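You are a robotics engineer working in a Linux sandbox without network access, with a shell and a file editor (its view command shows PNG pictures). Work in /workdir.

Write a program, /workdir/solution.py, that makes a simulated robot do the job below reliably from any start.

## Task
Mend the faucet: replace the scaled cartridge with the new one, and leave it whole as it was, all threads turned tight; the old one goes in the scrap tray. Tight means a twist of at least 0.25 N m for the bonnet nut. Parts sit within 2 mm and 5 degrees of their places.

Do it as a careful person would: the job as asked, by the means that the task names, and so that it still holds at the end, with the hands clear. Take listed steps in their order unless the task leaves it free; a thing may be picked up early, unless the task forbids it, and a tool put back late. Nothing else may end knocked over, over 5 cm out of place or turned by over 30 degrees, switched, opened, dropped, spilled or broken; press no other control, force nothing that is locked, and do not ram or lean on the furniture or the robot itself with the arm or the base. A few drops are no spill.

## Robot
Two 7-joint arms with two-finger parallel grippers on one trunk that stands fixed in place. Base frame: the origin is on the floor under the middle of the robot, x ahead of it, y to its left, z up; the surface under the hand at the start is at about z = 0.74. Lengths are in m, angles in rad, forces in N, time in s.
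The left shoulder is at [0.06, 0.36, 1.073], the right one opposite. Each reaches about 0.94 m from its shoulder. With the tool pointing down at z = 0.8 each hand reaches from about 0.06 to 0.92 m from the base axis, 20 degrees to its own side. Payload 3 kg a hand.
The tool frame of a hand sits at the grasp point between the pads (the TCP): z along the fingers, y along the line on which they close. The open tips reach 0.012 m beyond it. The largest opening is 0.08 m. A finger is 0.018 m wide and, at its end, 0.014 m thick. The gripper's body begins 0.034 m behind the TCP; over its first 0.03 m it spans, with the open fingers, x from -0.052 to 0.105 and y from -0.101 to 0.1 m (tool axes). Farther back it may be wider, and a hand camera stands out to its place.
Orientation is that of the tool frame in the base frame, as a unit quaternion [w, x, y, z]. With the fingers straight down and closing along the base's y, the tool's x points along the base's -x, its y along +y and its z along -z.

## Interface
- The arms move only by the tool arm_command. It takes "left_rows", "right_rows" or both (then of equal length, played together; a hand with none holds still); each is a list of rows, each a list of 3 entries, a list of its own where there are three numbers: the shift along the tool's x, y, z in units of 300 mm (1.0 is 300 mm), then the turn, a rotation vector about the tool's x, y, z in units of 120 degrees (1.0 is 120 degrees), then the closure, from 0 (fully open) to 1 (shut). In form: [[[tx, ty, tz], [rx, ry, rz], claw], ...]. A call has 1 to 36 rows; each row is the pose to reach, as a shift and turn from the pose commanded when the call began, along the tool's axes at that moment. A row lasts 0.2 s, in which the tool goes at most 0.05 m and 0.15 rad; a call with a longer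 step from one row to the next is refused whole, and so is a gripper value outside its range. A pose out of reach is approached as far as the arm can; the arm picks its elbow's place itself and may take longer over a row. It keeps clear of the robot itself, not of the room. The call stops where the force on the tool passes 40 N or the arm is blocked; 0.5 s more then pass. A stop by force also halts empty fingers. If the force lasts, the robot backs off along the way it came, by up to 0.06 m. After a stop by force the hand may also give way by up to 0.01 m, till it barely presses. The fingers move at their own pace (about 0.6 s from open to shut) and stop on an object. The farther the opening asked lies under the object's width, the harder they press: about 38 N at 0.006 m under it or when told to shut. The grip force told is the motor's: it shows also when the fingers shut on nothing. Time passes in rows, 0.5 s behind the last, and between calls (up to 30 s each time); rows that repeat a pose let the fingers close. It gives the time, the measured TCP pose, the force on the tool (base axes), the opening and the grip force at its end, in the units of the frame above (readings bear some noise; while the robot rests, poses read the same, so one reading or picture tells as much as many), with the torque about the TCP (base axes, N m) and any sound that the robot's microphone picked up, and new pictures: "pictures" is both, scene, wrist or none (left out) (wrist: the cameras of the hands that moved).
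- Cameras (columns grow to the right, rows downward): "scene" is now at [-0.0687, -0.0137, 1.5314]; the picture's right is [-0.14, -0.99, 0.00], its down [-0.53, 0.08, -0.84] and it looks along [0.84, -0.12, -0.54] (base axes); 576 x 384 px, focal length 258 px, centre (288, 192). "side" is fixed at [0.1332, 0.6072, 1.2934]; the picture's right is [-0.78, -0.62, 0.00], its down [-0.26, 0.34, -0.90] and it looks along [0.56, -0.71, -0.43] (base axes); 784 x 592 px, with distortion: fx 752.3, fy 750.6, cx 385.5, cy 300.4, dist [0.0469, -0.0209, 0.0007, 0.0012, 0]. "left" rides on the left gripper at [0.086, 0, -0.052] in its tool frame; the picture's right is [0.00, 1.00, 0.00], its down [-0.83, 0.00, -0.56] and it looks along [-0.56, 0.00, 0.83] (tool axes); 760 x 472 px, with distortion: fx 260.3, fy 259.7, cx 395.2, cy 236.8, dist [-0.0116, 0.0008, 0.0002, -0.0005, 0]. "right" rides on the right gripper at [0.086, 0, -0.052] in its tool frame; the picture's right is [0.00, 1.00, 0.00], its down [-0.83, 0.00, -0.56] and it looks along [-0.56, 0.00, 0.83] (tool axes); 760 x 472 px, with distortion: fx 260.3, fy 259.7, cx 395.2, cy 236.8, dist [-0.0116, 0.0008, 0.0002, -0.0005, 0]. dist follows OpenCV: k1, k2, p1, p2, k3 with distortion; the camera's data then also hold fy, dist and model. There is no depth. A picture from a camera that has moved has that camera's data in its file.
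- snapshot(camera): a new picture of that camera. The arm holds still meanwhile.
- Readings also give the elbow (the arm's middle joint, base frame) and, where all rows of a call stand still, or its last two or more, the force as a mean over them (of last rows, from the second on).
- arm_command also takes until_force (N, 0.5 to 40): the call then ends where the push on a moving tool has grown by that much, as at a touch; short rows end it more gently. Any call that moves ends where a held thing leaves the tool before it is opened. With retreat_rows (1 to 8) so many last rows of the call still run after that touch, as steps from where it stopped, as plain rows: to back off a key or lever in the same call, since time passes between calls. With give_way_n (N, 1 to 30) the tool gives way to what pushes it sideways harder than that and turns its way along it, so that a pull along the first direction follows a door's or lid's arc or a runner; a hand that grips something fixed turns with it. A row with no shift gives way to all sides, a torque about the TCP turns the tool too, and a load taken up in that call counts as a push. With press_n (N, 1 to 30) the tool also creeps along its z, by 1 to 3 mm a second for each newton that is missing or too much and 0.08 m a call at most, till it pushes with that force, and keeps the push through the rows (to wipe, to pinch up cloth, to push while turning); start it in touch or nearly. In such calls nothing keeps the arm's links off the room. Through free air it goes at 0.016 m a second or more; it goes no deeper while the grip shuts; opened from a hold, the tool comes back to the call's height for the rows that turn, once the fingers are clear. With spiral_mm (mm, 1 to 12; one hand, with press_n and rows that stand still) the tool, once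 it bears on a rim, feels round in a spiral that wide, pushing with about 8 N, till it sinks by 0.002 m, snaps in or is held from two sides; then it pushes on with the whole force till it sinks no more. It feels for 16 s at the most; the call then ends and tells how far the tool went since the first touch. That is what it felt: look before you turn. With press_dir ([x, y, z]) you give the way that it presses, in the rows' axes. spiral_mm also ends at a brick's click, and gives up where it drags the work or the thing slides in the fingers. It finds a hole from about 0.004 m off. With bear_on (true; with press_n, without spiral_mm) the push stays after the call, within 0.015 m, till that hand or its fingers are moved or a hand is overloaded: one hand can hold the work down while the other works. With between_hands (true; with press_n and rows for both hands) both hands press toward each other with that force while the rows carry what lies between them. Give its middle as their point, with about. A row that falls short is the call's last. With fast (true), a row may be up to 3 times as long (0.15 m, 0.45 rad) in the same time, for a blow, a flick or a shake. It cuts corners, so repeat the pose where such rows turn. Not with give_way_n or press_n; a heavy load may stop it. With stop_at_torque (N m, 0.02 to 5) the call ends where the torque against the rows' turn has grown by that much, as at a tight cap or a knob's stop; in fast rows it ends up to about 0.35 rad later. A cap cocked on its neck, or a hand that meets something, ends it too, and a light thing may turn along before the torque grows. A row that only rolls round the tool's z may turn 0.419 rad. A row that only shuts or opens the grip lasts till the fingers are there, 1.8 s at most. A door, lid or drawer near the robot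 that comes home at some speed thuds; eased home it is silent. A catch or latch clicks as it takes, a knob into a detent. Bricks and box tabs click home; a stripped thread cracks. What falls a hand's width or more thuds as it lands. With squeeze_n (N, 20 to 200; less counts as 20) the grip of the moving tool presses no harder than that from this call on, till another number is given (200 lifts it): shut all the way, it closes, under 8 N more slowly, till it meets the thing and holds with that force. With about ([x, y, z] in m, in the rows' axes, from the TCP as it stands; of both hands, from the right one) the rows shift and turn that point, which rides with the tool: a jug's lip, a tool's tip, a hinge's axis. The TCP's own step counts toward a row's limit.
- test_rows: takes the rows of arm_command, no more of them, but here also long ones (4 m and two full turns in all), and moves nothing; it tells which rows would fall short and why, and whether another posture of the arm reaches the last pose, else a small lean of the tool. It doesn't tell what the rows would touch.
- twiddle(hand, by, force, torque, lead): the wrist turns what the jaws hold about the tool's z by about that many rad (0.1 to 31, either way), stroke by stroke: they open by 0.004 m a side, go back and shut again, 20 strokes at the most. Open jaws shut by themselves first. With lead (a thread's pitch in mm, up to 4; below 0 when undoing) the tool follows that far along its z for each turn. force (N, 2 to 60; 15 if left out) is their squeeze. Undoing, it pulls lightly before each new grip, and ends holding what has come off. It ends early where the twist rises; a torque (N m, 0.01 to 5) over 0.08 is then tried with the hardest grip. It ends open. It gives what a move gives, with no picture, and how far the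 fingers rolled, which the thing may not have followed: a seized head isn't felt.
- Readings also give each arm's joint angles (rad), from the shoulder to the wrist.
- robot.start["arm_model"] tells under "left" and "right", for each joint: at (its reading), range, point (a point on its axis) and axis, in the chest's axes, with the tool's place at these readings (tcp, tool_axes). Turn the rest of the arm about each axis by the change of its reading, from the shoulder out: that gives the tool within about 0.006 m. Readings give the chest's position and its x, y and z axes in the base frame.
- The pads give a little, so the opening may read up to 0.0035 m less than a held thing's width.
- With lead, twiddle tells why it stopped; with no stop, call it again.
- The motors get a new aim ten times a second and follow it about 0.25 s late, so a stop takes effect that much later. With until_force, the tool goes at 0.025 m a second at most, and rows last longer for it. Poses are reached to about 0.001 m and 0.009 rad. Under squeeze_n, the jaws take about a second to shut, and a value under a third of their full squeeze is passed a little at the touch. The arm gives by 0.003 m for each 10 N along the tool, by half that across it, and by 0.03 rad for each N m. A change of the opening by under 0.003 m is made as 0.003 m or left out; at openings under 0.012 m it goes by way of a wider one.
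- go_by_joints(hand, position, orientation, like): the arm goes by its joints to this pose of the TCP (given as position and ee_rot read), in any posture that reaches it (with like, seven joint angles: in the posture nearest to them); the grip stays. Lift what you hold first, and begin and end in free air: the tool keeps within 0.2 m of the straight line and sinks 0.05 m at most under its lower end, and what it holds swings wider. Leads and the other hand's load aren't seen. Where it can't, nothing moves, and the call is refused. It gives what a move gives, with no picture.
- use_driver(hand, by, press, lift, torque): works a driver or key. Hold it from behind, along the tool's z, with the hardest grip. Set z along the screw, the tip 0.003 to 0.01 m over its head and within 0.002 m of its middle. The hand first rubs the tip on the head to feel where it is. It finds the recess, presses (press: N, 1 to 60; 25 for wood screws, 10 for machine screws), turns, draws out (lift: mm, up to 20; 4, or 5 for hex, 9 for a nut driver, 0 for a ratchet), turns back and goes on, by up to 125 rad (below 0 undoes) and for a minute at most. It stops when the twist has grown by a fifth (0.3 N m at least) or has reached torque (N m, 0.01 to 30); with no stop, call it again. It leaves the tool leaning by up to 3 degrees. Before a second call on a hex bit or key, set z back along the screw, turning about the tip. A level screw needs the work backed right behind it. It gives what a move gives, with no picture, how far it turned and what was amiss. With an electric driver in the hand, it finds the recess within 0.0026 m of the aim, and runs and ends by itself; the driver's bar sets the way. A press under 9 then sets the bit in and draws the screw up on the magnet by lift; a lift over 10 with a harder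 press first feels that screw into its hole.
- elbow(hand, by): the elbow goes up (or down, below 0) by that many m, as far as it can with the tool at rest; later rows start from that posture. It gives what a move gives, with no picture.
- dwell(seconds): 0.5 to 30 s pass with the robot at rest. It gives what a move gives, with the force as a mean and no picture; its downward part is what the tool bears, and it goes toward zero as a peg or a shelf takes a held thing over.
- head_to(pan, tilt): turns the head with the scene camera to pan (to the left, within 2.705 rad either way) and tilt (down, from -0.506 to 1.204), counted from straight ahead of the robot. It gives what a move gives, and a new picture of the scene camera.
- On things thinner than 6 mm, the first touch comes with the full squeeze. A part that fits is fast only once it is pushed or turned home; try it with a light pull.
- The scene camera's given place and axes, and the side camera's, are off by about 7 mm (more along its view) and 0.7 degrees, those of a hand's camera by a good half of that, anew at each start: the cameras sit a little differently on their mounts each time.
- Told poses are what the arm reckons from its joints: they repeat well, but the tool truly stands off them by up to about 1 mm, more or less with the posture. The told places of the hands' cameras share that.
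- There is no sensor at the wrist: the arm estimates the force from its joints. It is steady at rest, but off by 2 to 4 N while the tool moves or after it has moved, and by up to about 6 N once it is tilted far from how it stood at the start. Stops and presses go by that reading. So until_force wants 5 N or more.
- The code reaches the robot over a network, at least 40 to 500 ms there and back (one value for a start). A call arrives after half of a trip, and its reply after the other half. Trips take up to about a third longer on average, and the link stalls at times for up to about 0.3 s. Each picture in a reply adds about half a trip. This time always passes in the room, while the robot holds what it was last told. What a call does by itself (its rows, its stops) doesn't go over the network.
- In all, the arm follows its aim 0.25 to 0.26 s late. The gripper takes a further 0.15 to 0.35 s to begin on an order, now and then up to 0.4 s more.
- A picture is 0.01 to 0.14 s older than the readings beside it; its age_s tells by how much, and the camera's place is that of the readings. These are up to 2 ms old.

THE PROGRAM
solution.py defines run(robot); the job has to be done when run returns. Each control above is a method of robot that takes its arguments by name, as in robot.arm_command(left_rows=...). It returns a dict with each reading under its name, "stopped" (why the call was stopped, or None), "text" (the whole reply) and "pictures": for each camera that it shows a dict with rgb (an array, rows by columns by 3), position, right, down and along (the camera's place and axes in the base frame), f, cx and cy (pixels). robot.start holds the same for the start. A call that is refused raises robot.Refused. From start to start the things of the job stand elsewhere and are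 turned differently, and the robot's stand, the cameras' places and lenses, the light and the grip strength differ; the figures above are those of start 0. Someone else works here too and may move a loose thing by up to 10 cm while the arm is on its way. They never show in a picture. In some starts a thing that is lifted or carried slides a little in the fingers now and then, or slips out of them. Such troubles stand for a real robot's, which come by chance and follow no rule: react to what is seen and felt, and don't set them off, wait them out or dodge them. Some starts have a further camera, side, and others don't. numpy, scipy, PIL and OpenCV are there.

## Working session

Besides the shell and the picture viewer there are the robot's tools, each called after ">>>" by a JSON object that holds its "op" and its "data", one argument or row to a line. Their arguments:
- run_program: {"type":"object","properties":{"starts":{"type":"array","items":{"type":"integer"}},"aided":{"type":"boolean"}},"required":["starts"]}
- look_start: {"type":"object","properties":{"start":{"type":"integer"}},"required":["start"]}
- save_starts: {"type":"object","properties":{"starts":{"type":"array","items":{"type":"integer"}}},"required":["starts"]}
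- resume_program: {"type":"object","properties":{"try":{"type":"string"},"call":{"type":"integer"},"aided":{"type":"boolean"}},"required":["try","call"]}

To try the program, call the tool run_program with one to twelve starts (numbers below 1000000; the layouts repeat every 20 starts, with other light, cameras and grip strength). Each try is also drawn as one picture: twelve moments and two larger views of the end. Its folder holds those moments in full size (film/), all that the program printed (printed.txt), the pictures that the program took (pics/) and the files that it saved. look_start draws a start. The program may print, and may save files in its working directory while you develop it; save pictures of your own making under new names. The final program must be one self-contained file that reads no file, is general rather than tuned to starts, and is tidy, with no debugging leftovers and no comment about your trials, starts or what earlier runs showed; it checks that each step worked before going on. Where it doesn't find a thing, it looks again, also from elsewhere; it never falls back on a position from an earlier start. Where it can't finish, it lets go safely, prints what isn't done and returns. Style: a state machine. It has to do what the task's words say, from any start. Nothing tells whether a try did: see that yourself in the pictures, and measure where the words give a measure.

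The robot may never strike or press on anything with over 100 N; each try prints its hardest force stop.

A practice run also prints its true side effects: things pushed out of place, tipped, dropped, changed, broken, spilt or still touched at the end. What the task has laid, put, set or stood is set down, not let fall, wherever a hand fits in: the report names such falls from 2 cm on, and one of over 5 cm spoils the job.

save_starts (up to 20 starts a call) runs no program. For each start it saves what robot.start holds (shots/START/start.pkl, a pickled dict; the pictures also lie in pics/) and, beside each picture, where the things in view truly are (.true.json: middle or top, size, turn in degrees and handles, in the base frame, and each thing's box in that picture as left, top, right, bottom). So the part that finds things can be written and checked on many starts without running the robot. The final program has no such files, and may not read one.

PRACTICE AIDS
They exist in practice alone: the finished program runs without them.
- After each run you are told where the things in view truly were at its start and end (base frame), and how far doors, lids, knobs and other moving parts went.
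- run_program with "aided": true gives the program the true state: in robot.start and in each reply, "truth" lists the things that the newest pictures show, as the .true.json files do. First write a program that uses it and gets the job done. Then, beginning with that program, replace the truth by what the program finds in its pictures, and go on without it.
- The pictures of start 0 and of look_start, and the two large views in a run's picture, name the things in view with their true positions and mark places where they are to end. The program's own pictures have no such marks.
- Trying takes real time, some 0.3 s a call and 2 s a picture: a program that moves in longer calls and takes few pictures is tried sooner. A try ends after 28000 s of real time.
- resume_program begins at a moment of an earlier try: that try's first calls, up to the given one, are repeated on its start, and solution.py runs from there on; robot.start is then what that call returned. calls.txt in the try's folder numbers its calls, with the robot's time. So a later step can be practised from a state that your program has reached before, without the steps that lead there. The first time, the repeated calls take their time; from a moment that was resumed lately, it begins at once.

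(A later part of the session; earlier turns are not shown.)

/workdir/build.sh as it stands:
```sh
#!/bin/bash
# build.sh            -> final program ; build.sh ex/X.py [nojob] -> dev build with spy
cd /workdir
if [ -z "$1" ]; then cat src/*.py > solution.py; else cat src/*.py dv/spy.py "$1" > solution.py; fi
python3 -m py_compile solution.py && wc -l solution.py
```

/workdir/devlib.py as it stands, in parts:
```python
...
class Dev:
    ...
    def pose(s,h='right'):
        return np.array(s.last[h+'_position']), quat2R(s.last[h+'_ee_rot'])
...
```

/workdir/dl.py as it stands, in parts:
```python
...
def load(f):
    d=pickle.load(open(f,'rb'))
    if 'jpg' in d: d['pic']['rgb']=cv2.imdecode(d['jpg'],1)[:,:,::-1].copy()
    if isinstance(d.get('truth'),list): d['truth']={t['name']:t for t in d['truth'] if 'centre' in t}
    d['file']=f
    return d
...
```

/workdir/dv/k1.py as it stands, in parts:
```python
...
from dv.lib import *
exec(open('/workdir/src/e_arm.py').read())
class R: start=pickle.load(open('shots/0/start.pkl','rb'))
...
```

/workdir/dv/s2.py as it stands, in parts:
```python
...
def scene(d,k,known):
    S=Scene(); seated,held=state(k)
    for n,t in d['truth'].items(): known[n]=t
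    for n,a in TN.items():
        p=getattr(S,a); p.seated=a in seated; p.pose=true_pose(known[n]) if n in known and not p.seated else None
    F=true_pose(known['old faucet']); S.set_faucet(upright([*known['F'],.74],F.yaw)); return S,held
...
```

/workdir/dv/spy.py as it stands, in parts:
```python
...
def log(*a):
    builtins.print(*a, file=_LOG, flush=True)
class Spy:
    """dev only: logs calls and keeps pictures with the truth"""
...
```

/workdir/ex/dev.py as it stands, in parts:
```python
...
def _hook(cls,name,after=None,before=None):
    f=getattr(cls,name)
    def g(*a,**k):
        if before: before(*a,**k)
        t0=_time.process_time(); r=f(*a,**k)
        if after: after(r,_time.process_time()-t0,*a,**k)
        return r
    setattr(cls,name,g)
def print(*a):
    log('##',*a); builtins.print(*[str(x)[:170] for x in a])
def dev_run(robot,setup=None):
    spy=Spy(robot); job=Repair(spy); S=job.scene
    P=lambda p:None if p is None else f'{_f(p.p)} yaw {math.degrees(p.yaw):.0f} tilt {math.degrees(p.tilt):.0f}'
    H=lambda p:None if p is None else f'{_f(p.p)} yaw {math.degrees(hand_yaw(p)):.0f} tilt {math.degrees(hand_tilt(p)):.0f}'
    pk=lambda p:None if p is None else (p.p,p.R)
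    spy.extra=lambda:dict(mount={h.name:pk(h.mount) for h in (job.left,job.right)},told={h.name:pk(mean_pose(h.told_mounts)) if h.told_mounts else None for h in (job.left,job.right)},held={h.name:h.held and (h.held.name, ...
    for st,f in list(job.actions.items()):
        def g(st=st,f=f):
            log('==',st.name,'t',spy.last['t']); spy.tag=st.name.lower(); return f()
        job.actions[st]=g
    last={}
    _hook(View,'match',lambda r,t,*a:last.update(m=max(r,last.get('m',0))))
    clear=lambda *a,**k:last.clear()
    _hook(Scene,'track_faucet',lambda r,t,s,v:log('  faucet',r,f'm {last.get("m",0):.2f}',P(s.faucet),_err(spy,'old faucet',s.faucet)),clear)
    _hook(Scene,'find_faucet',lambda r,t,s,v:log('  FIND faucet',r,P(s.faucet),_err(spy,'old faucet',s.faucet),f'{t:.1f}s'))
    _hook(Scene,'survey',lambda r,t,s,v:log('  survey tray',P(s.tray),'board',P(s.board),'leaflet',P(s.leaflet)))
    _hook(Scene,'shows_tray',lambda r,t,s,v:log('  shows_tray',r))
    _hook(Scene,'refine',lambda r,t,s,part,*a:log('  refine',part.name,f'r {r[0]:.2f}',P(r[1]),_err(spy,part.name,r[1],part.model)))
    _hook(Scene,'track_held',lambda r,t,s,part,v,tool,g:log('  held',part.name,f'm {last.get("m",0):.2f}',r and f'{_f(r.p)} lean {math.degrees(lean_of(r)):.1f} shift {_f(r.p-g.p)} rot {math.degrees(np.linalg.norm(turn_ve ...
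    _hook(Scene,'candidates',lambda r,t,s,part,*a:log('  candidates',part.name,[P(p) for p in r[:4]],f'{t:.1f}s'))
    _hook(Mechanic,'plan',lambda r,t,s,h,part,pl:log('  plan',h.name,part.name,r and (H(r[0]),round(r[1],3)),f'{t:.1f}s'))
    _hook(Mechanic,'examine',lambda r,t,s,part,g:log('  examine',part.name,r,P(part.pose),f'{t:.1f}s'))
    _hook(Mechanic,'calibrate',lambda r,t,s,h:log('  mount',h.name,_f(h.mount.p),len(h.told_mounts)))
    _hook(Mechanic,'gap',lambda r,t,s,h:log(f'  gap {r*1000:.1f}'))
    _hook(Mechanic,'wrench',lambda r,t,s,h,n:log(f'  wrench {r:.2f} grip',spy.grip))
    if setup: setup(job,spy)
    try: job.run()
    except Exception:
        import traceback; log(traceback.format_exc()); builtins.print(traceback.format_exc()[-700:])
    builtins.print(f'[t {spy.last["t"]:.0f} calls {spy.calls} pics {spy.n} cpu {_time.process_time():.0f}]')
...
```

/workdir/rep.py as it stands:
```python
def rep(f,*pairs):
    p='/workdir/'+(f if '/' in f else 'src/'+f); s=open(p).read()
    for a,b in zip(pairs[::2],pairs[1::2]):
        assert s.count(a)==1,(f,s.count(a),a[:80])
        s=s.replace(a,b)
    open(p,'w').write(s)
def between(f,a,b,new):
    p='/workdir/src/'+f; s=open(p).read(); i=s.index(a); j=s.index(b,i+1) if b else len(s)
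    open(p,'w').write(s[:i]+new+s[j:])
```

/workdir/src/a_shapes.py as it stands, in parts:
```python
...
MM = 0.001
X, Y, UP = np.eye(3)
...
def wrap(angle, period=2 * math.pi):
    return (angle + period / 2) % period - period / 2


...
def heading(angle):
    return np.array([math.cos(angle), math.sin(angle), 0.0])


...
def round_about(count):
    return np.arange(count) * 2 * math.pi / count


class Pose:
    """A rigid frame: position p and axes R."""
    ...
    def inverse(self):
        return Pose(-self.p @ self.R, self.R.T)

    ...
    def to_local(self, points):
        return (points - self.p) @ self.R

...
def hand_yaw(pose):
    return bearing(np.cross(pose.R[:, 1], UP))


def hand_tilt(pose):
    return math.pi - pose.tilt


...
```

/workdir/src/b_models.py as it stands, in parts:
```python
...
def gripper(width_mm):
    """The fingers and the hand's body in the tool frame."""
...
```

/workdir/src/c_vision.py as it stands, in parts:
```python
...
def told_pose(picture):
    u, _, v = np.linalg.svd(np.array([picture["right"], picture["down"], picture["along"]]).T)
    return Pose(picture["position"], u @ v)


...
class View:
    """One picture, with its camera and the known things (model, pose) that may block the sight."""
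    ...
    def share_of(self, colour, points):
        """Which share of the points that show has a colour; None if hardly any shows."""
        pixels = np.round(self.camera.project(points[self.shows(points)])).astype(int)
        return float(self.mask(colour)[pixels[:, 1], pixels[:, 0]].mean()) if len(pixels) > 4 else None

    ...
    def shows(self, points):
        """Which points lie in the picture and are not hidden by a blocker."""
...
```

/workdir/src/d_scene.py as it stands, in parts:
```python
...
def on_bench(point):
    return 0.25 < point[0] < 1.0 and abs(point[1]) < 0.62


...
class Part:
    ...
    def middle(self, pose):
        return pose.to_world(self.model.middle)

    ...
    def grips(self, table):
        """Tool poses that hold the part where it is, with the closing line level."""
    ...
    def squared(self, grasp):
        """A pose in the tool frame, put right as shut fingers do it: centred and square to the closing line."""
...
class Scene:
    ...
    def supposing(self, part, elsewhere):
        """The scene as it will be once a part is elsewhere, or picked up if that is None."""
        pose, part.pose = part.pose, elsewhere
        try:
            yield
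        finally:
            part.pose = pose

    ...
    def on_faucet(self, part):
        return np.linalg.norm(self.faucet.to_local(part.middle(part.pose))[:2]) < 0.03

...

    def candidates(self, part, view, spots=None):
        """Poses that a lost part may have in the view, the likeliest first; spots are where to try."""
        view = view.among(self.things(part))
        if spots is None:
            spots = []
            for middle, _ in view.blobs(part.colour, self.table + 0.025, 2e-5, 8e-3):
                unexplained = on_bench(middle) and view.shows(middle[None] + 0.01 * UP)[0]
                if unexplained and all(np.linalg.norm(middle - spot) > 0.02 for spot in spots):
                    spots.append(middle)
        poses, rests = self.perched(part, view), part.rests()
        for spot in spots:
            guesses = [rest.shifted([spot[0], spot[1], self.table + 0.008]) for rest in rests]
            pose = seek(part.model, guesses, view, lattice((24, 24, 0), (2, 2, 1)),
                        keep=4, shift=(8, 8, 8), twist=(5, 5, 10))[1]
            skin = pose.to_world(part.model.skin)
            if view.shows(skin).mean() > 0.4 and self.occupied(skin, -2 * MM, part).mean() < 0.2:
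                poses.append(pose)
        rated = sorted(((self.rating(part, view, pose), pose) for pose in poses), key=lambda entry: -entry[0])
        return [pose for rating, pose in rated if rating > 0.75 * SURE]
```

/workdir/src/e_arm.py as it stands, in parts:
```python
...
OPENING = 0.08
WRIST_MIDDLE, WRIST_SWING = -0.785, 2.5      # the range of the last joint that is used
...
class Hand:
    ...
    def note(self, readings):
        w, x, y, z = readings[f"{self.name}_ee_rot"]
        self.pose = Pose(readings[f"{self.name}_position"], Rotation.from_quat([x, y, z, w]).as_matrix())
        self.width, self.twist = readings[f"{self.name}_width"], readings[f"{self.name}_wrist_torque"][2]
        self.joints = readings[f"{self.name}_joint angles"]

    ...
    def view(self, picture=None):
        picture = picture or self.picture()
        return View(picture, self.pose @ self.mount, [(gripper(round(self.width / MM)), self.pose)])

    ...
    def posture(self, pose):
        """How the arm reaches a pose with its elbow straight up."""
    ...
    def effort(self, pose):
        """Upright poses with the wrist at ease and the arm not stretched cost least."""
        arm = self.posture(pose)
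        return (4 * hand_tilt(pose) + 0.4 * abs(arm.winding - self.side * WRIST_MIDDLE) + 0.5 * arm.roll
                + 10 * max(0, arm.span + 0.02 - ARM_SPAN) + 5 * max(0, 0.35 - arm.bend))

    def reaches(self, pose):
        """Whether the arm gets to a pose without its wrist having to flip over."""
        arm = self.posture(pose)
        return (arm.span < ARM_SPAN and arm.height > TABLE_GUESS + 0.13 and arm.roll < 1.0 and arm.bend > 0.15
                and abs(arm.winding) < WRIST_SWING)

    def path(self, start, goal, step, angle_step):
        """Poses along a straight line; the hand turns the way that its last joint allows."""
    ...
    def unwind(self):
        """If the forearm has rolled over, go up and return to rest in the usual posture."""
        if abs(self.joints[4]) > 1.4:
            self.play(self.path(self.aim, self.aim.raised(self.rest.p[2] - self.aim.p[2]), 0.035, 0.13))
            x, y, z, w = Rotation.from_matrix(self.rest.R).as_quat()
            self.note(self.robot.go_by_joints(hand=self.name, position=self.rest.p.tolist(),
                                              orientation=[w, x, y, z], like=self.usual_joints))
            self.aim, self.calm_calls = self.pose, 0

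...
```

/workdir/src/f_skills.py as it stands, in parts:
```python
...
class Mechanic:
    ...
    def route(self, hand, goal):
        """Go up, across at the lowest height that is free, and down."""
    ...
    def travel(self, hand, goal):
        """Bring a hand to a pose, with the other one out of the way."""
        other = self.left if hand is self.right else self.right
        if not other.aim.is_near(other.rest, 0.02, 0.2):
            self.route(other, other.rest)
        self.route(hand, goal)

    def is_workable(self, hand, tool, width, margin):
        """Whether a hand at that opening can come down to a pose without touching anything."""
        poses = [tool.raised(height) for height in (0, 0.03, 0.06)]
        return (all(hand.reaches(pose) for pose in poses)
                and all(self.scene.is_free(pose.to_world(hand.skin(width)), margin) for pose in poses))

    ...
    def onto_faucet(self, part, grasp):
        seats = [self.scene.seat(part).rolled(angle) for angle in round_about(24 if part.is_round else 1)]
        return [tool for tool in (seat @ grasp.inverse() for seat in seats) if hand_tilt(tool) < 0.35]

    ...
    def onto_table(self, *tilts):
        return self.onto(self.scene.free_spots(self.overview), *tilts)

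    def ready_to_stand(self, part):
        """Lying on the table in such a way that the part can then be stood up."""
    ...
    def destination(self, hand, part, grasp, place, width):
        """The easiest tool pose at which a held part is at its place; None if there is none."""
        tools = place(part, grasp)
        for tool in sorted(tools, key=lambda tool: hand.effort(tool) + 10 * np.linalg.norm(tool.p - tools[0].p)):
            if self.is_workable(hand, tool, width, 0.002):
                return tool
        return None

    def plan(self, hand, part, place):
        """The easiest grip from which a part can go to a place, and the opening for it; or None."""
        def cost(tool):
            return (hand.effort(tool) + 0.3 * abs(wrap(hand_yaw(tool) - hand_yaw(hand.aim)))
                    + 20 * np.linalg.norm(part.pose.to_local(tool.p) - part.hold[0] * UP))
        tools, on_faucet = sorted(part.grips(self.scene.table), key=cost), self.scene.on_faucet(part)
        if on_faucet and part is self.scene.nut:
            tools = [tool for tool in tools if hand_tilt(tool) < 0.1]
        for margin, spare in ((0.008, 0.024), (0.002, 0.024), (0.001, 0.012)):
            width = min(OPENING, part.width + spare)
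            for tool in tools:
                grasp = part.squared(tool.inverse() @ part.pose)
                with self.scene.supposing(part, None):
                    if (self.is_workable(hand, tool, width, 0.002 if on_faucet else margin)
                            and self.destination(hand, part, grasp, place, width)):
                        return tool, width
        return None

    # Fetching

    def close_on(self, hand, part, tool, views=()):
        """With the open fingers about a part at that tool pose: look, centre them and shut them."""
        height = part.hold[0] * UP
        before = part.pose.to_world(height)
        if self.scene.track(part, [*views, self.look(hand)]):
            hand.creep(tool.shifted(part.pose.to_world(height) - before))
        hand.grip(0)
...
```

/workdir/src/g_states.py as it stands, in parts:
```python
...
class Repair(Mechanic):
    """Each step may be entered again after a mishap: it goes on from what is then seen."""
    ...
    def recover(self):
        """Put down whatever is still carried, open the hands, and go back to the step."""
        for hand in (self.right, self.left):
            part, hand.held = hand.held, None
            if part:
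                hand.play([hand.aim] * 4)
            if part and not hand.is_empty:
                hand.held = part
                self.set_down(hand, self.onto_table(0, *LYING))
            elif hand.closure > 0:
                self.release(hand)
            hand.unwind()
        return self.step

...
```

```bash
cd /workdir && cat src/c_vision.py
```

```text
# ---------------------------------------------------------------------------------------------
# Pictures
# ---------------------------------------------------------------------------------------------

def told_pose(picture):
    u, _, v = np.linalg.svd(np.array([picture["right"], picture["down"], picture["along"]]).T)
    return Pose(picture["position"], u @ v)


class Camera:
    """The lens of a picture, at a pose."""

    def __init__(self, picture, pose):
        self.pose = pose
        self.focal = np.array([picture["f"], picture.get("fy", picture["f"])])
        self.centre = np.array([picture["cx"], picture["cy"]])
        self.dist = np.array(picture.get("dist", np.zeros(5)), float)

    def project(self, points):
        local = self.pose.to_local(points)
        depth = np.maximum(local[..., 2], 0.01)
        x, y = local[..., 0] / depth, local[..., 1] / depth
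        k1, k2, p1, p2, k3 = self.dist
        r = np.minimum(x * x + y * y, 4.0)
        gain = 1 + r * (k1 + r * (k2 + r * k3))
        return np.stack([x * gain + 2 * p1 * x * y + p2 * (r + 2 * x * x),
                         y * gain + 2 * p2 * x * y + p1 * (r + 2 * y * y)], -1) * self.focal + self.centre

    def on_plane(self, pixels, z):
        """Where the rays through the pixels meet the level z; None unless they all do."""
        flat = ((pixels - self.centre) / self.focal).reshape(-1, 1, 2)
        rays = np.c_[cv2.undistortPoints(flat, np.eye(3), self.dist)[:, 0], np.ones(len(flat))] @ self.pose.R.T
        return self.pose.p + rays * (z - self.pose.p[2]) / rays[:, 2:] if rays[:, 2].max() < -0.05 else None


# What each colour is, in terms of red over green, blue over green and brightness.
COLOURS = {
    "table": lambda r, b, light: (r < 1.03) & (b < 0.98) & (light > 25),
    "wood": lambda r, b, light: (r > 1.0) & (b > 0.5) & (b < r - 0.22) & (light > np.median(light)),
    "red": lambda r, b, light: (r > 1.55) & (b > 0.72),
    "blue": lambda r, b, light: (b > 1.22) & (b > 1.3 * r),
    "brown": lambda r, b, light: (r > 1.17) & (b > 0.36) & (b < 0.85),
    "brass": lambda r, b, light: (r > 1.0) & (b < 0.48),
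    "white": lambda r, b, light: (abs(r - 1.03) < 0.15) & (b > 0.8) & (b < 1.2) & (light > 0.8 * np.median(light)),
    "chrome": lambda r, b, light: (r > 0.7) & (r < 1.35) & (b > 0.52) & (b < 1.2),
    "shine": lambda r, b, light: (abs(r - 1.08) < 0.15) & (b > 0.8) & (b < 1.15) & (light > 1.3 * np.median(light)),
}


class View:
    """One picture, with its camera and the known things (model, pose) that may block the sight."""

    def __init__(self, picture, camera_pose, blockers=()):
        self.camera, self.blockers = Camera(picture, camera_pose), list(blockers)
        self.rgb = cv2.GaussianBlur(np.asarray(picture["rgb"], np.float32), (0, 0), 0.7)
        red, green, blue = np.moveaxis(self.rgb, -1, 0)
        self.tone = np.dstack([(red + green + blue) / 3 + 20, 1.5 * (red - green), 1.2 * (blue - green)])
        self.limit = np.array(self.rgb.shape[1::-1]) - 3
        self.cache = {}

    def among(self, things):
        """The same view with further blockers."""
        other = copy.copy(self)
        other.blockers = self.blockers + list(things)
        return other

    def mask(self, colour):
        if colour not in self.cache:
            red, green, blue = np.moveaxis(self.rgb + 8, -1, 0)
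            self.cache[colour] = np.uint8(COLOURS[colour](red / green, blue / green, green))
        return self.cache[colour]

    def blobs(self, colour, z, least, most, gap=3):
        """Patches of a colour whose area, taken to lie at the level z, is within bounds: (middle, rim)."""
        mask = cv2.morphologyEx(self.mask(colour), cv2.MORPH_OPEN, np.ones((2, 2), np.uint8))
        mask = cv2.morphologyEx(mask, cv2.MORPH_CLOSE, np.ones((gap, gap), np.uint8))
        found = []
        for contour in cv2.findContours(mask, cv2.RETR_LIST, cv2.CHAIN_APPROX_NONE)[0]:
            rim = self.camera.on_plane(contour[:, 0], z) if cv2.contourArea(contour, True) < -6 else None
            if rim is not None and least < cv2.contourArea(np.float32(rim[:, :2])) < most:
                found.append((rim.mean(0), rim))
        return found

    def share_of(self, colour, points):
        """Which share of the points that show has a colour; None if hardly any shows."""
        pixels = np.round(self.camera.project(points[self.shows(points)])).astype(int)
        return float(self.mask(colour)[pixels[:, 1], pixels[:, 0]].mean()) if len(pixels) > 4 else None

    def colour_match(self, model, pose):
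        """How well (0 to 1) the model's solids show their colours."""
        eye, shares = pose.to_local(self.camera.pose.p), []
        for solid, skin in zip(model.solids, model.skins):
            if solid.colour:
                skin = skin[~model.hides(skin, eye)]
                inward = skin + 0.15 * (skin.mean(0) - skin) if len(skin) else skin
                shares.append((self.share_of(solid.colour, pose.to_world(inward)), len(skin)))
        shares = [(share, count) for share, count in shares if share is not None]
        return float(np.average([s for s, _ in shares], weights=[c for _, c in shares])) if shares else 0.0

    def shows(self, points):
        """Which points lie in the picture and are not hidden by a blocker."""
        pixels = self.camera.project(points)
        seen = ((pixels > 2) & (pixels < self.limit)).all(-1)
        seen &= self.camera.pose.to_local(points)[:, 2] > 0.02
        for model, pose in self.blockers:
            seen &= ~model.hides(pose.to_local(points), pose.to_local(self.camera.pose.p))
        return seen

    def outline(self, model, pose):
        """The model's visible edge points, their pixels and the edges' normals in the picture."""
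        points, tangents = model.outline(pose.to_local(self.camera.pose.p))
        points, tangents = pose.to_world(points), tangents @ pose.R.T
        seen = self.shows(points)
        points, tangents = points[seen], tangents[seen]
        pixels = self.camera.project(points)
        along = unit(self.camera.project(points + 0.2 * MM * tangents) - pixels)
        return points, pixels, along[:, ::-1] * [1, -1]

    def edges_across(self, pixels, normals, reach):
        """Offsets along each normal, and the strength (0 to 1) of an edge at each of them."""
        offsets = np.arange(-reach - 1.5, reach + 1.6, 0.5)
        across = pixels[:, None] + offsets[:, None] * normals[:, None]
        along = (normals[:, ::-1] * [1, -1])[:, None]
        lines = [sample(self.tone, across + k * along) for k in (-2, -1, 0, 1, 2)]
        tone = np.mean(lines, axis=0)
        slope = np.linalg.norm(tone[:, 4:] - tone[:, :-4], axis=-1)
        skew = np.linalg.norm(lines[3] - lines[1], axis=-1)[:, 3:-3]
        peak = slope[:, 1:-1]
        strength = peak ** 2 / (peak ** 2 + 2 * skew ** 2 + (0.08 * tone[:, 3:-3, 0]) ** 2)
        return offsets[3:-3], strength * ((peak >= slope[:, 2:]) & (peak >= slope[:, :-2]))

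    def support(self, model, pose):
        """For each visible point of the model's outline, how well (0 to 1) it lies on an edge."""
        _, pixels, normals = self.outline(model, pose)
        if len(pixels) < 25:
            return np.zeros(1)
        offsets, strength = self.edges_across(pixels, normals, 2)
        return (strength * np.exp(-offsets ** 2 / 2)).max(1)

    def match(self, model, pose):
        return float(self.support(model, pose).mean())

    def sweep(self, model, pose, shifts):
        """A rough match of the model's outline for each of many small shifts."""
        if "grain" not in self.cache:
            dx, dy = (cv2.Sobel(self.tone, cv2.CV_32F, *order, scale=1 / 8) for order in ((1, 0), (0, 1)))
            xx, yy, xy = (cv2.GaussianBlur(m.sum(2), (0, 0), 0.8) for m in (dx * dx, dy * dy, dx * dy))
            grain = np.dstack([xx - yy, 2 * xy]) / (xx + yy + (0.025 * self.tone[..., 0]) ** 2)[..., None]
            self.cache["grain"] = cv2.GaussianBlur(grain, (0, 0), 0.8)
        points, _, normals = self.outline(model, pose)
        if len(points) < 25:
            return np.zeros(len(shifts))
        some = np.linspace(0, len(points) - 1, min(120, len(points))).astype(int)
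        nx, ny = normals[some].T
        grain = sample(self.cache["grain"], self.camera.project(points[some] + shifts[:, None]))
        return (grain[..., 0] * (nx * nx - ny * ny) + grain[..., 1] * 2 * nx * ny).mean(1)


def lattice(spans, steps):
    """Shifts on a grid about zero; spans and steps in mm, one for each axis."""
    ticks = [np.arange(-(span // step), span // step + 1) * step for span, step in zip(spans, steps)]
    return np.stack(np.meshgrid(*ticks), -1).reshape(-1, 3) * MM


def sample(image, pixels):
    return cv2.remap(image, pixels.astype(np.float32), None, cv2.INTER_LINEAR, borderMode=cv2.BORDER_REPLICATE)


def fit(model, guess, views, shift, twist, axes=np.eye(3), reach=8):
    """Pull a model's outline onto the edges of the views.

    shift (mm) and twist (degrees) tell, along and about the given axes, how far off the guess may be;
    reach is how many pixels away edges are looked for.
    """
    spread = np.r_[np.multiply(shift, MM), np.radians(twist)]
    pose, total = guess, np.zeros(6)
    for span in (reach, reach, max(3, reach // 2), 3):
        centre, levers, strengths = pose.to_world(model.middle), [], []
        for view in views:
            points, pixels, normals = view.outline(model, pose)
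            if len(points):
                gain = np.stack([((view.camera.project(points + 0.1 * MM * axis) - pixels) * normals).sum(1)
                                 for axis in np.eye(3)], -1) / (0.1 * MM)
                levers.append(np.c_[gain @ axes, np.cross(points - centre, gain) @ axes] * spread)
                offsets, strength = view.edges_across(pixels, normals, span)
                strengths.append(strength)
        if not levers:
            break
        lever, strength, step = np.vstack(levers), np.vstack(strengths), np.zeros(6)
        for width in np.geomspace(span / 2, max(0.7, span / 6), 8):
            belief = strength * np.exp(-0.5 * ((offsets - (lever @ step)[:, None]) / width) ** 2)
            belief /= 4 * (belief.sum(1, keepdims=True) + 0.3)
            step = np.linalg.solve(lever.T @ (belief.sum(1)[:, None] * lever) + np.eye(6),
                                   lever.T @ (belief @ offsets) - total)
        total += step
        step *= spread
        pose = pose.turned(axes @ step[3:], centre).shifted(axes @ step[:3])
    return pose


def seek(model, guesses, view, shifts, keep=3, **freedom):
    """Try each guess at each shift, fit the likeliest few and give the best: (match, pose)."""
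    rough = []
    for guess in guesses:
        scores = view.sweep(model, guess, shifts)
        rough.append((scores.max(), guess.shifted(shifts[scores.argmax()])))
    rough.sort(key=lambda entry: -entry[0])
    poses = [fit(model, pose, [view], reach=5, **freedom) for _, pose in rough[:keep]]
    return max(((view.match(model, pose), pose) for pose in poses), key=lambda entry: entry[0])


def calibrate(picture, told):
    """The true place of a hand's camera in the tool frame, from the open fingertips: (match, pose)."""
    ray = unit(-told.p)
    axes = np.c_[Y, np.cross(ray, Y), ray]
    match, pose = seek(FINGERTIPS, [Pose()], View(picture, told), lattice((10, 12, 26), (0.8, 0.8, 2)) @ axes.T,
                       shift=(2, 2, 3), twist=(0.3, 0.3, 0.3), axes=axes)
    return match, pose.inverse() @ told
```

```bash
cd /workdir && python3 - <<'EOF'
from rep import *
between('f_skills.py','    def plan(self','    # Fetching','''    def plan(self, hand, part, place):
        """The easiest grip from which a part can go to a place, and the opening for it; or None."""
        pose, (height, size), on_faucet = part.pose, part.hold, self.scene.on_faucet(part)

        def cost(tool):
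            return (hand.effort(tool) + 0.3 * abs(wrap(hand_yaw(tool) - hand_yaw(hand.aim)))
                    + 20 * np.linalg.norm(pose.to_local(tool.p) - height * UP))

        def options(width, margin):
            for tool in tools:
                if self.is_workable(hand, tool, width, 0.002 if on_faucet else margin):
                    end = self.destination(hand, part, part.squared(tool.inverse() @ pose), place, width)
                    if end:
                        yield cost(tool) + 0.5 * hand.effort(end), tool

        threaded = on_faucet and part is self.scene.nut
        tools = sorted((tool for tool in part.grips(self.scene.table) if not threaded or hand_tilt(tool) < 0.1), key=cost)
        for margin, spare in ((0.008, 0.024), (0.002, 0.024), (0.001, 0.012)):
            opening = min(OPENING, size + spare)
            with self.scene.supposing(part, None):
                best = min(itertools.islice(options(opening, margin), 6), key=lambda option: option[0], default=None)
            if best:
                return best[1], opening
        return None

''')
rep('f_skills.py',
'for angle in round_about(24 if part.is_round else 1)]','for angle in round_about(24 if part is self.scene.nut else 1)]',
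'''            self.route(other, other.rest)
        self.route(hand, goal)
''','''            self.route(other, other.rest)
        if not hand.held:
            hand.unwind()
        self.route(hand, goal)
''')
rep('e_arm.py',
'''        """If the forearm has rolled over, go up and return to rest in the usual posture."""
        if abs(self.joints[4]) > 1.4:
''','''        """If the elbow has swung far aside, go up and return to rest in the usual posture."""
        if abs(self.joints[4]) > self.posture(self.pose).roll + 0.7:
''',
'arm.roll < 1.0 and arm.bend > 0.15','arm.roll < 1.0 and arm.bend > 0.05',
'''                and abs(arm.winding) < WRIST_SWING)''','''                and abs(arm.winding) < min(WRIST_SWING, 1.5 + 2.5 * arm.bend))''')
rep('g_states.py','''            hand.unwind()
''','')
rep('d_scene.py',
'''                unexplained = on_bench(middle) and view.shows(middle[None] + 0.01 * UP)[0]
                if unexplained and all(np.linalg.norm(middle - spot) > 0.02 for spot in spots):
                    spots.append(middle)
''','''                unexplained = on_bench(middle) and view.shows(middle[None] + 0.01 * UP)[0]
                if unexplained and all(np.linalg.norm(middle - spot) > 0.02 for spot in spots):
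                    spots.append(middle)
            spots = [spot for spot in spots if self.is_on_table(view, spot)]
''',
'''    def candidates(self''','''    def is_on_table(self, view, point):
        """Whether what shows around a point, apart from the known things, is the table's top."""
        ring = np.array([[*(point + 0.065 * heading(angle))[:2], self.table] for angle in round_about(48)])
        share = view.share_of("table", ring)
        return share is None or share > 0.3

    def candidates(self''')
rep('ex/dev.py',"    _hook(Mechanic,'wrench'","    _hook(Hand,'unwind',before=lambda h:abs(h.joints[4])>h.posture(h.pose).roll+0.7 and log('## unwind',h.joints))\n    _hook(Mechanic,'wrench'")
rep('ex/dev.py',"    spy=Spy(robot); job=Repair(spy)","    spy=Spy(robot); job=Repair(spy)")
EOF
cat > dv/p1.py <<'EOF'
# offline planner check from a saved state
import sys; sys.path.insert(0,'/workdir')
from dv.lib import *
for f in sorted(glob.glob('/workdir/src/[e-g]_*.py')): exec(compile(open(f).read(),f,'exec'))
class R: start=pickle.load(open('/workdir/shots/0/start.pkl','rb')); Refused=KeyError
def restore(f,over):
    d=load(f); job=Repair(R); S=job.scene; P=lambda t:None if t is None else Pose(*t)
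    for k in ('faucet','tray','board','leaflet'): setattr(S,k,P(d['scene'][k]))
    for p in S.parts: p.seated,t=d['scene']['parts'][p.name]; p.pose=P(t)
    for h in (job.left,job.right): h.mount=P(d['mount'][h.name]); h.note(d['state']); h.aim=h.pose
    job.overview=viewof(load(over)); return job,d
def viewof(d):
    h=d['hand']; T=told_pose(d['pic'])@Pose(*d['told'][h]).inverse()
    return View(d['pic'],T@Pose(*d['mount'][h]),[(gripper(round(d['state'][h+'_width']/MM)),T)])
H=lambda p:f'{p.p*1000} yaw {math.degrees(hand_yaw(p)):.0f} tilt {math.degrees(hand_tilt(p)):.0f}'
def simulate(job,part,place,hands=None):
    S=job.scene
    for _ in range(4):
        t=time.time(); r=job.plan(job.right,part,place)
        if r: print('  final',H(r[0]),np.array(job.right.posture(r[0])),f'{time.time()-t:.1f}s'); return True
        for mk in (lambda:job.onto_table(0),lambda:job.ready_to_stand(part)):
            pl=mk(); got=None
            for h in (job.right,job.left):
                r=job.plan(h,part,pl)
                if r: got=h; break
            if got: break
        if not got: print('  FAIL',f'{time.time()-t:.1f}s'); return False
        g=part.squared(r[0].inverse()@part.pose); part.pose=None; e=job.destination(got,part,g,pl,r[1]); part.pose=e@g
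        print('  ',got.name,H(r[0]),np.array(got.posture(r[0])),'->',H(e),np.array(got.posture(e)),f'{time.time()-t:.1f}s')
if __name__=='__main__':
    for run,k in (('027_start3',43),('027_start18',40)):
        job,d=restore(glob.glob(f'runs/{run}/{k:03d}_*')[0],glob.glob(f'runs/{run}/005_*')[0]); print(run); simulate(job,job.scene.new,job.onto_faucet)
EOF
OMP_NUM_THREADS=1 python3 dv/p1.py; awk 'length>120{print FILENAME": "FNR}' src/*.py
```

```text
027_start3
   right [ 721.18 -149.96  759.52] yaw -80 tilt 0 [0.97 0.62 0.   0.69 2.48] -> [459.84 124.1  756.79] yaw 150 tilt 1 [ 0.96  0.55  0.04  0.53 -0.91] 2.6s
   right [469.19 118.7  760.3 ] yaw 150 tilt 34 [ 0.97  0.6   0.7   0.98 -1.6 ] -> [ 445.64 -368.78  756.86] yaw 0 tilt 56 [0.95 0.52 0.01 1.41 0.78] 0.7s
  final [ 442.14 -368.78  799.31] yaw 87 tilt 0 [ 1.01  0.3   0.    0.19 -0.76] 0.1s
027_start18
   right [ 840.74 -387.81  763.61] yaw 14 tilt 17 [0.94 0.65 0.18 0.48 0.35] -> [ 420.15 -286.35  760.96] yaw 30 tilt 7 [0.98 0.32 0.17 0.24 0.61] 3.4s
   right [ 419.39 -286.79  762.01] yaw -150 tilt 34 [ 0.98  0.42  0.19  0.9  -2.46] -> [570.85  83.27 757.1 ] yaw 120 tilt 56 [0.93 0.68 0.87 1.43 0.04] 0.3s
  final [572.34  80.69 801.67] yaw -4 tilt 17 [1.02 0.64 0.23 1.08 1.39] 0.0s
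src/f_skills.py: 195
```

```bash
cd /workdir && python3 - <<'EOF'
from rep import *
rep('f_skills.py','''        tools = sorted((tool for tool in part.grips(self.scene.table) if not threaded or hand_tilt(tool) < 0.1), key=cost)
''','''        tools = [tool for tool in part.grips(self.scene.table) if not threaded or hand_tilt(tool) < 0.1]
        tools.sort(key=cost)
''')
EOF
./build.sh ex/dev.py
```

```text
1738 solution.py
```

>>> {"op": "run_program", "data": {
  "starts": [3,18,21,22,25,26,27,28],
  "aided": true
}}

```text
start 3: the program ran to its end; ended at 383 s after 217 calls; force stops 0; side effects: none; picture: runs/030_start3/film.png
truly, at the start (base frame, m): new cartridge middle [0.716, -0.126, 0.759], turned -170.0 degrees; trim dome middle [0.632, -0.049, 0.852], turned -90.0 degrees; faucet handle middle [0.632, -0.023, 0.891], turned -90.0 degrees; scrap tray top [0.677, 0.289, 0.744], turned -76.0 degrees; scrap tray middle [0.677, 0.289, 0.755], turned -76.0 degrees; old faucet middle [0.632, 0.0, 0.797], turned -90.0 degrees; faucet parts board middle [0.663, -0.304, 0.746], turned -80.0 degrees
truly, at the end (base frame, m): new cartridge middle [0.775, -0.053, 0.759], turned -165.0 degrees; bonnet nut middle [0.442, -0.15, 0.753], turned -100.0 degrees; trim dome middle [0.463, 0.052, 0.759], turned -61.0 degrees; faucet handle middle [0.505, -0.041, 0.756], turned -150.0 degrees; scaled cartridge middle [0.677, 0.288, 0.777], turned -90.0 degrees; scrap tray top [0.677, 0.289, 0.744], turned -76.0 degrees; faucet parts board middle [0.663, -0.304, 0.746], turned -80.0 degrees; scrap tray middle [0.677, 0.289, 0.755], turned -76.0 degrees
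Trying to put the new cartridge in: there is no way to take the new cartridge
Trying to put the new cartridge in: there is no way to take the new cartridge
Trying to put the new cartridge in: there is no way to take the new cartridge
Trying to put the new cartridge in: there is no way to take the new cartridge
Trying to put the new cartridge in: there is no way to take the new cartridge
Not done: put the new cartridge in; screw the bonnet nut tight; press the trim dome on; press the handle on; check the work.
[t 383 calls 217 pics 53 cpu 53]

start 18: the program ran to its end; ended at 348 s after 180 calls; force stops 0; side effects: old cartridge was dropped, not set down; picture: runs/030_start18/film.png
truly, at the start (base frame, m): new cartridge middle [0.854, -0.384, 0.768], turned 89.0 degrees; trim dome middle [0.682, -0.099, 0.852], turned -90.0 degrees; faucet handle middle [0.682, -0.073, 0.891], turned -90.0 degrees; scrap tray top [0.704, 0.237, 0.744], turned -105.0 degrees; faucet parts board middle [0.683, -0.375, 0.746], turned -79.0 degrees; scrap tray middle [0.704, 0.237, 0.755], turned -105.0 degrees; old faucet middle [0.682, -0.05, 0.797], turned -90.0 degrees
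truly, at the end (base frame, m): new cartridge middle [0.854, -0.384, 0.768], turned 89.0 degrees; bonnet nut middle [0.462, -0.077, 0.753], turned -114.0 degrees; trim dome middle [0.431, -0.14, 0.759], turned -91.0 degrees; faucet handle middle [0.555, -0.089, 0.756], turned -150.0 degrees; scaled cartridge middle [0.788, 0.044, 0.757], turned 143.0 degrees; scrap tray top [0.704, 0.237, 0.744], turned -105.0 degrees; faucet parts board middle [0.683, -0.375, 0.746], turned -79.0 degrees
Trying to unscrew the bonnet nut: the right hand lost what it held
Trying to put the scaled cartridge in the scrap tray: the left hand lost what it held
Trying to put the scaled cartridge in the scrap tray: there is no way to take the scaled cartridge
Trying to put the scaled cartridge in the scrap tray: there is no way to take the scaled cartridge
Trying to put the scaled cartridge in the scrap tray: there is no way to take the scaled cartridge
Trying to put the scaled cartridge in the scrap tray: there is no way to take the scaled cartridge
Not done: put the scaled cartridge in the scrap tray; put the new cartridge in; screw the bonnet nut tight; press the trim dome on; press the handle on; check the work.
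[t 348 calls 180 pics 43 cpu 39]

start 21: the program ran to its end; ended at 565 s after 347 calls; force stops 1, the hardest at 40 N; side effects: none; picture: runs/030_start21/film.png
truly, at the start (base frame, m): new cartridge middle [0.589, -0.226, 0.785], turned 111.0 degrees; trim dome middle [0.682, -0.099, 0.852], turned -90.0 degrees; faucet handle middle [0.682, -0.073, 0.891], turned -90.0 degrees; scrap tray top [0.679, 0.244, 0.744], turned -106.0 degrees; faucet parts board middle [0.693, -0.317, 0.746], turned -85.0 degrees; old faucet middle [0.682, -0.05, 0.797], turned -90.0 degrees; scrap tray middle [0.679, 0.244, 0.755], turned -106.0 degrees
truly, at the end (base frame, m): new cartridge middle [0.681, -0.099, 0.858], turned -91.0 degrees; trim dome middle [0.682, -0.099, 0.852], turned -92.0 degrees; faucet handle middle [0.682, -0.073, 0.891], turned -90.0 degrees; scaled cartridge middle [0.68, 0.247, 0.777], turned -90.0 degrees; scrap tray top [0.679, 0.244, 0.744], turned -106.0 degrees; faucet parts board middle [0.693, -0.317, 0.746], turned -85.0 degrees; scrap tray middle [0.679, 0.244, 0.755], turned -106.0 degrees
The faucet is mended.
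[t 565 calls 347 pics 76 cpu 34]

start 22: the program ran to its end; ended at 562 s after 349 calls; force stops 1, the hardest at 40 N; side effects: none; picture: runs/030_start22/film.png
truly, at the start (base frame, m): new cartridge middle [0.714, -0.203, 0.785], turned 70.0 degrees; trim dome middle [0.732, -0.049, 0.852], turned -90.0 degrees; faucet handle middle [0.732, -0.023, 0.891], turned -90.0 degrees; scrap tray top [0.798, 0.286, 0.744], turned -75.0 degrees; old faucet middle [0.732, 0.0, 0.797], turned -90.0 degrees; faucet parts board middle [0.745, -0.276, 0.746], turned -98.0 degrees; scrap tray middle [0.798, 0.286, 0.755], turned -75.0 degrees
truly, at the end (base frame, m): new cartridge middle [0.73, -0.049, 0.858], turned -90.0 degrees; trim dome middle [0.732, -0.049, 0.852], turned -91.0 degrees; faucet handle middle [0.732, -0.023, 0.891], turned -90.0 degrees; scaled cartridge middle [0.794, 0.288, 0.777], turned -90.0 degrees; scrap tray top [0.798, 0.286, 0.744], turned -75.0 degrees
The faucet is mended.
[t 562 calls 349 pics 77 cpu 33]

start 25: the program ran to its end; ended at 546 s after 345 calls; force stops 0; side effects: none; picture: runs/030_start25/film.png
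truly, at the start (base frame, m): new cartridge middle [0.686, -0.206, 0.785], turned -81.0 degrees; trim dome middle [0.732, -0.049, 0.852], turned -90.0 degrees; faucet handle middle [0.732, -0.023, 0.891], turned -90.0 degrees; scrap tray top [0.793, 0.293, 0.744], turned -118.0 degrees; scrap tray middle [0.793, 0.293, 0.755], turned -118.0 degrees; old faucet middle [0.732, 0.0, 0.797], turned -90.0 degrees; faucet parts board middle [0.757, -0.301, 0.746], turned -86.0 degrees
truly, at the end (base frame, m): new cartridge middle [0.731, -0.05, 0.858], turned -90.0 degrees; trim dome middle [0.732, -0.049, 0.852], turned -91.0 degrees; faucet handle middle [0.731, -0.023, 0.891], turned -89.0 degrees; scaled cartridge middle [0.792, 0.289, 0.777], turned -90.0 degrees; scrap tray top [0.793, 0.293, 0.744], turned -118.0 degrees
The faucet is mended.
[t 546 calls 345 pics 76 cpu 34]

start 26: the program ran to its end; ended at 560 s after 358 calls; force stops 0; side effects: none; picture: runs/030_start26/film.png
truly, at the start (base frame, m): new cartridge middle [0.725, -0.179, 0.785], turned 141.0 degrees; trim dome middle [0.682, -0.049, 0.852], turned -90.0 degrees; faucet handle middle [0.682, -0.023, 0.891], turned -90.0 degrees; scaled cartridge middle [0.681, -0.049, 0.858], turned -90.0 degrees; scrap tray top [0.675, 0.295, 0.744], turned -80.0 degrees; scrap tray middle [0.675, 0.295, 0.755], turned -80.0 degrees; faucet parts board middle [0.697, -0.284, 0.746], turned -78.0 degrees; old faucet middle [0.682, 0.0, 0.797], turned -90.0 degrees
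truly, at the end (base frame, m): new cartridge middle [0.681, -0.049, 0.858], turned -89.0 degrees; trim dome middle [0.682, -0.049, 0.852], turned -90.0 degrees; faucet handle middle [0.681, -0.023, 0.891], turned -89.0 degrees; scaled cartridge middle [0.67, 0.294, 0.777], turned -90.0 degrees; scrap tray top [0.675, 0.295, 0.744], turned -80.0 degrees; scrap tray middle [0.675, 0.295, 0.755], turned -80.0 degrees; faucet parts board middle [0.697, -0.284, 0.746], turned -78.0 degrees
Trying to put the new cartridge in: the fingers missed the new cartridge
The faucet is mended.
[t 560 calls 358 pics 78 cpu 34]

start 27: the program ran to its end; ended at 707 s after 350 calls; force stops 0; side effects: none; picture: runs/030_start27/film.png
truly, at the start (base frame, m): new cartridge middle [0.718, -0.227, 0.785], turned 152.0 degrees; trim dome middle [0.632, -0.049, 0.852], turned -90.0 degrees; faucet handle middle [0.632, -0.023, 0.891], turned -90.0 degrees; scaled cartridge middle [0.631, -0.049, 0.858], turned -90.0 degrees; scrap tray top [0.626, 0.257, 0.744], turned -116.0 degrees; scrap tray middle [0.626, 0.257, 0.755], turned -116.0 degrees; faucet parts board middle [0.645, -0.305, 0.746], turned -72.0 degrees; old faucet middle [0.632, 0.0, 0.797], turned -90.0 degrees
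truly, at the end (base frame, m): new cartridge middle [0.631, -0.049, 0.858], turned -91.0 degrees; trim dome middle [0.632, -0.049, 0.852], turned -90.0 degrees; faucet handle middle [0.632, -0.023, 0.891], turned -90.0 degrees; scaled cartridge middle [0.629, 0.259, 0.777], turned -90.0 degrees; scrap tray top [0.626, 0.257, 0.744], turned -116.0 degrees; faucet parts board middle [0.645, -0.305, 0.746], turned -72.0 degrees; scrap tray middle [0.626, 0.257, 0.755], turned -116.0 degrees
The faucet is mended.
[t 707 calls 350 pics 77 cpu 33]

start 28: the program ran to its end; ended at 588 s after 355 calls; force stops 0; side effects: none; picture: runs/030_start28/film.png
truly, at the start (base frame, m): new cartridge middle [0.706, -0.274, 0.785], turned 96.0 degrees; trim dome middle [0.682, -0.049, 0.852], turned -90.0 degrees; faucet handle middle [0.682, -0.023, 0.891], turned -90.0 degrees; scaled cartridge middle [0.681, -0.049, 0.858], turned -90.0 degrees; scrap tray top [0.689, 0.299, 0.744], turned -90.0 degrees; scrap tray middle [0.689, 0.299, 0.755], turned -90.0 degrees; old faucet middle [0.682, 0.0, 0.797], turned -90.0 degrees; faucet parts board middle [0.702, -0.275, 0.746], turned -90.0 degrees
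truly, at the end (base frame, m): new cartridge middle [0.681, -0.049, 0.858], turned -91.0 degrees; trim dome middle [0.682, -0.049, 0.852], turned -90.0 degrees; faucet handle middle [0.682, -0.023, 0.891], turned -89.0 degrees; scaled cartridge middle [0.689, 0.302, 0.777], turned -90.0 degrees; scrap tray top [0.689, 0.299, 0.744], turned -90.0 degrees; scrap tray middle [0.689, 0.299, 0.755], turned -90.0 degrees; faucet parts board middle [0.702, -0.275, 0.746], turned -90.0 degrees
The faucet is mended.
[t 588 calls 355 pics 78 cpu 34]
```

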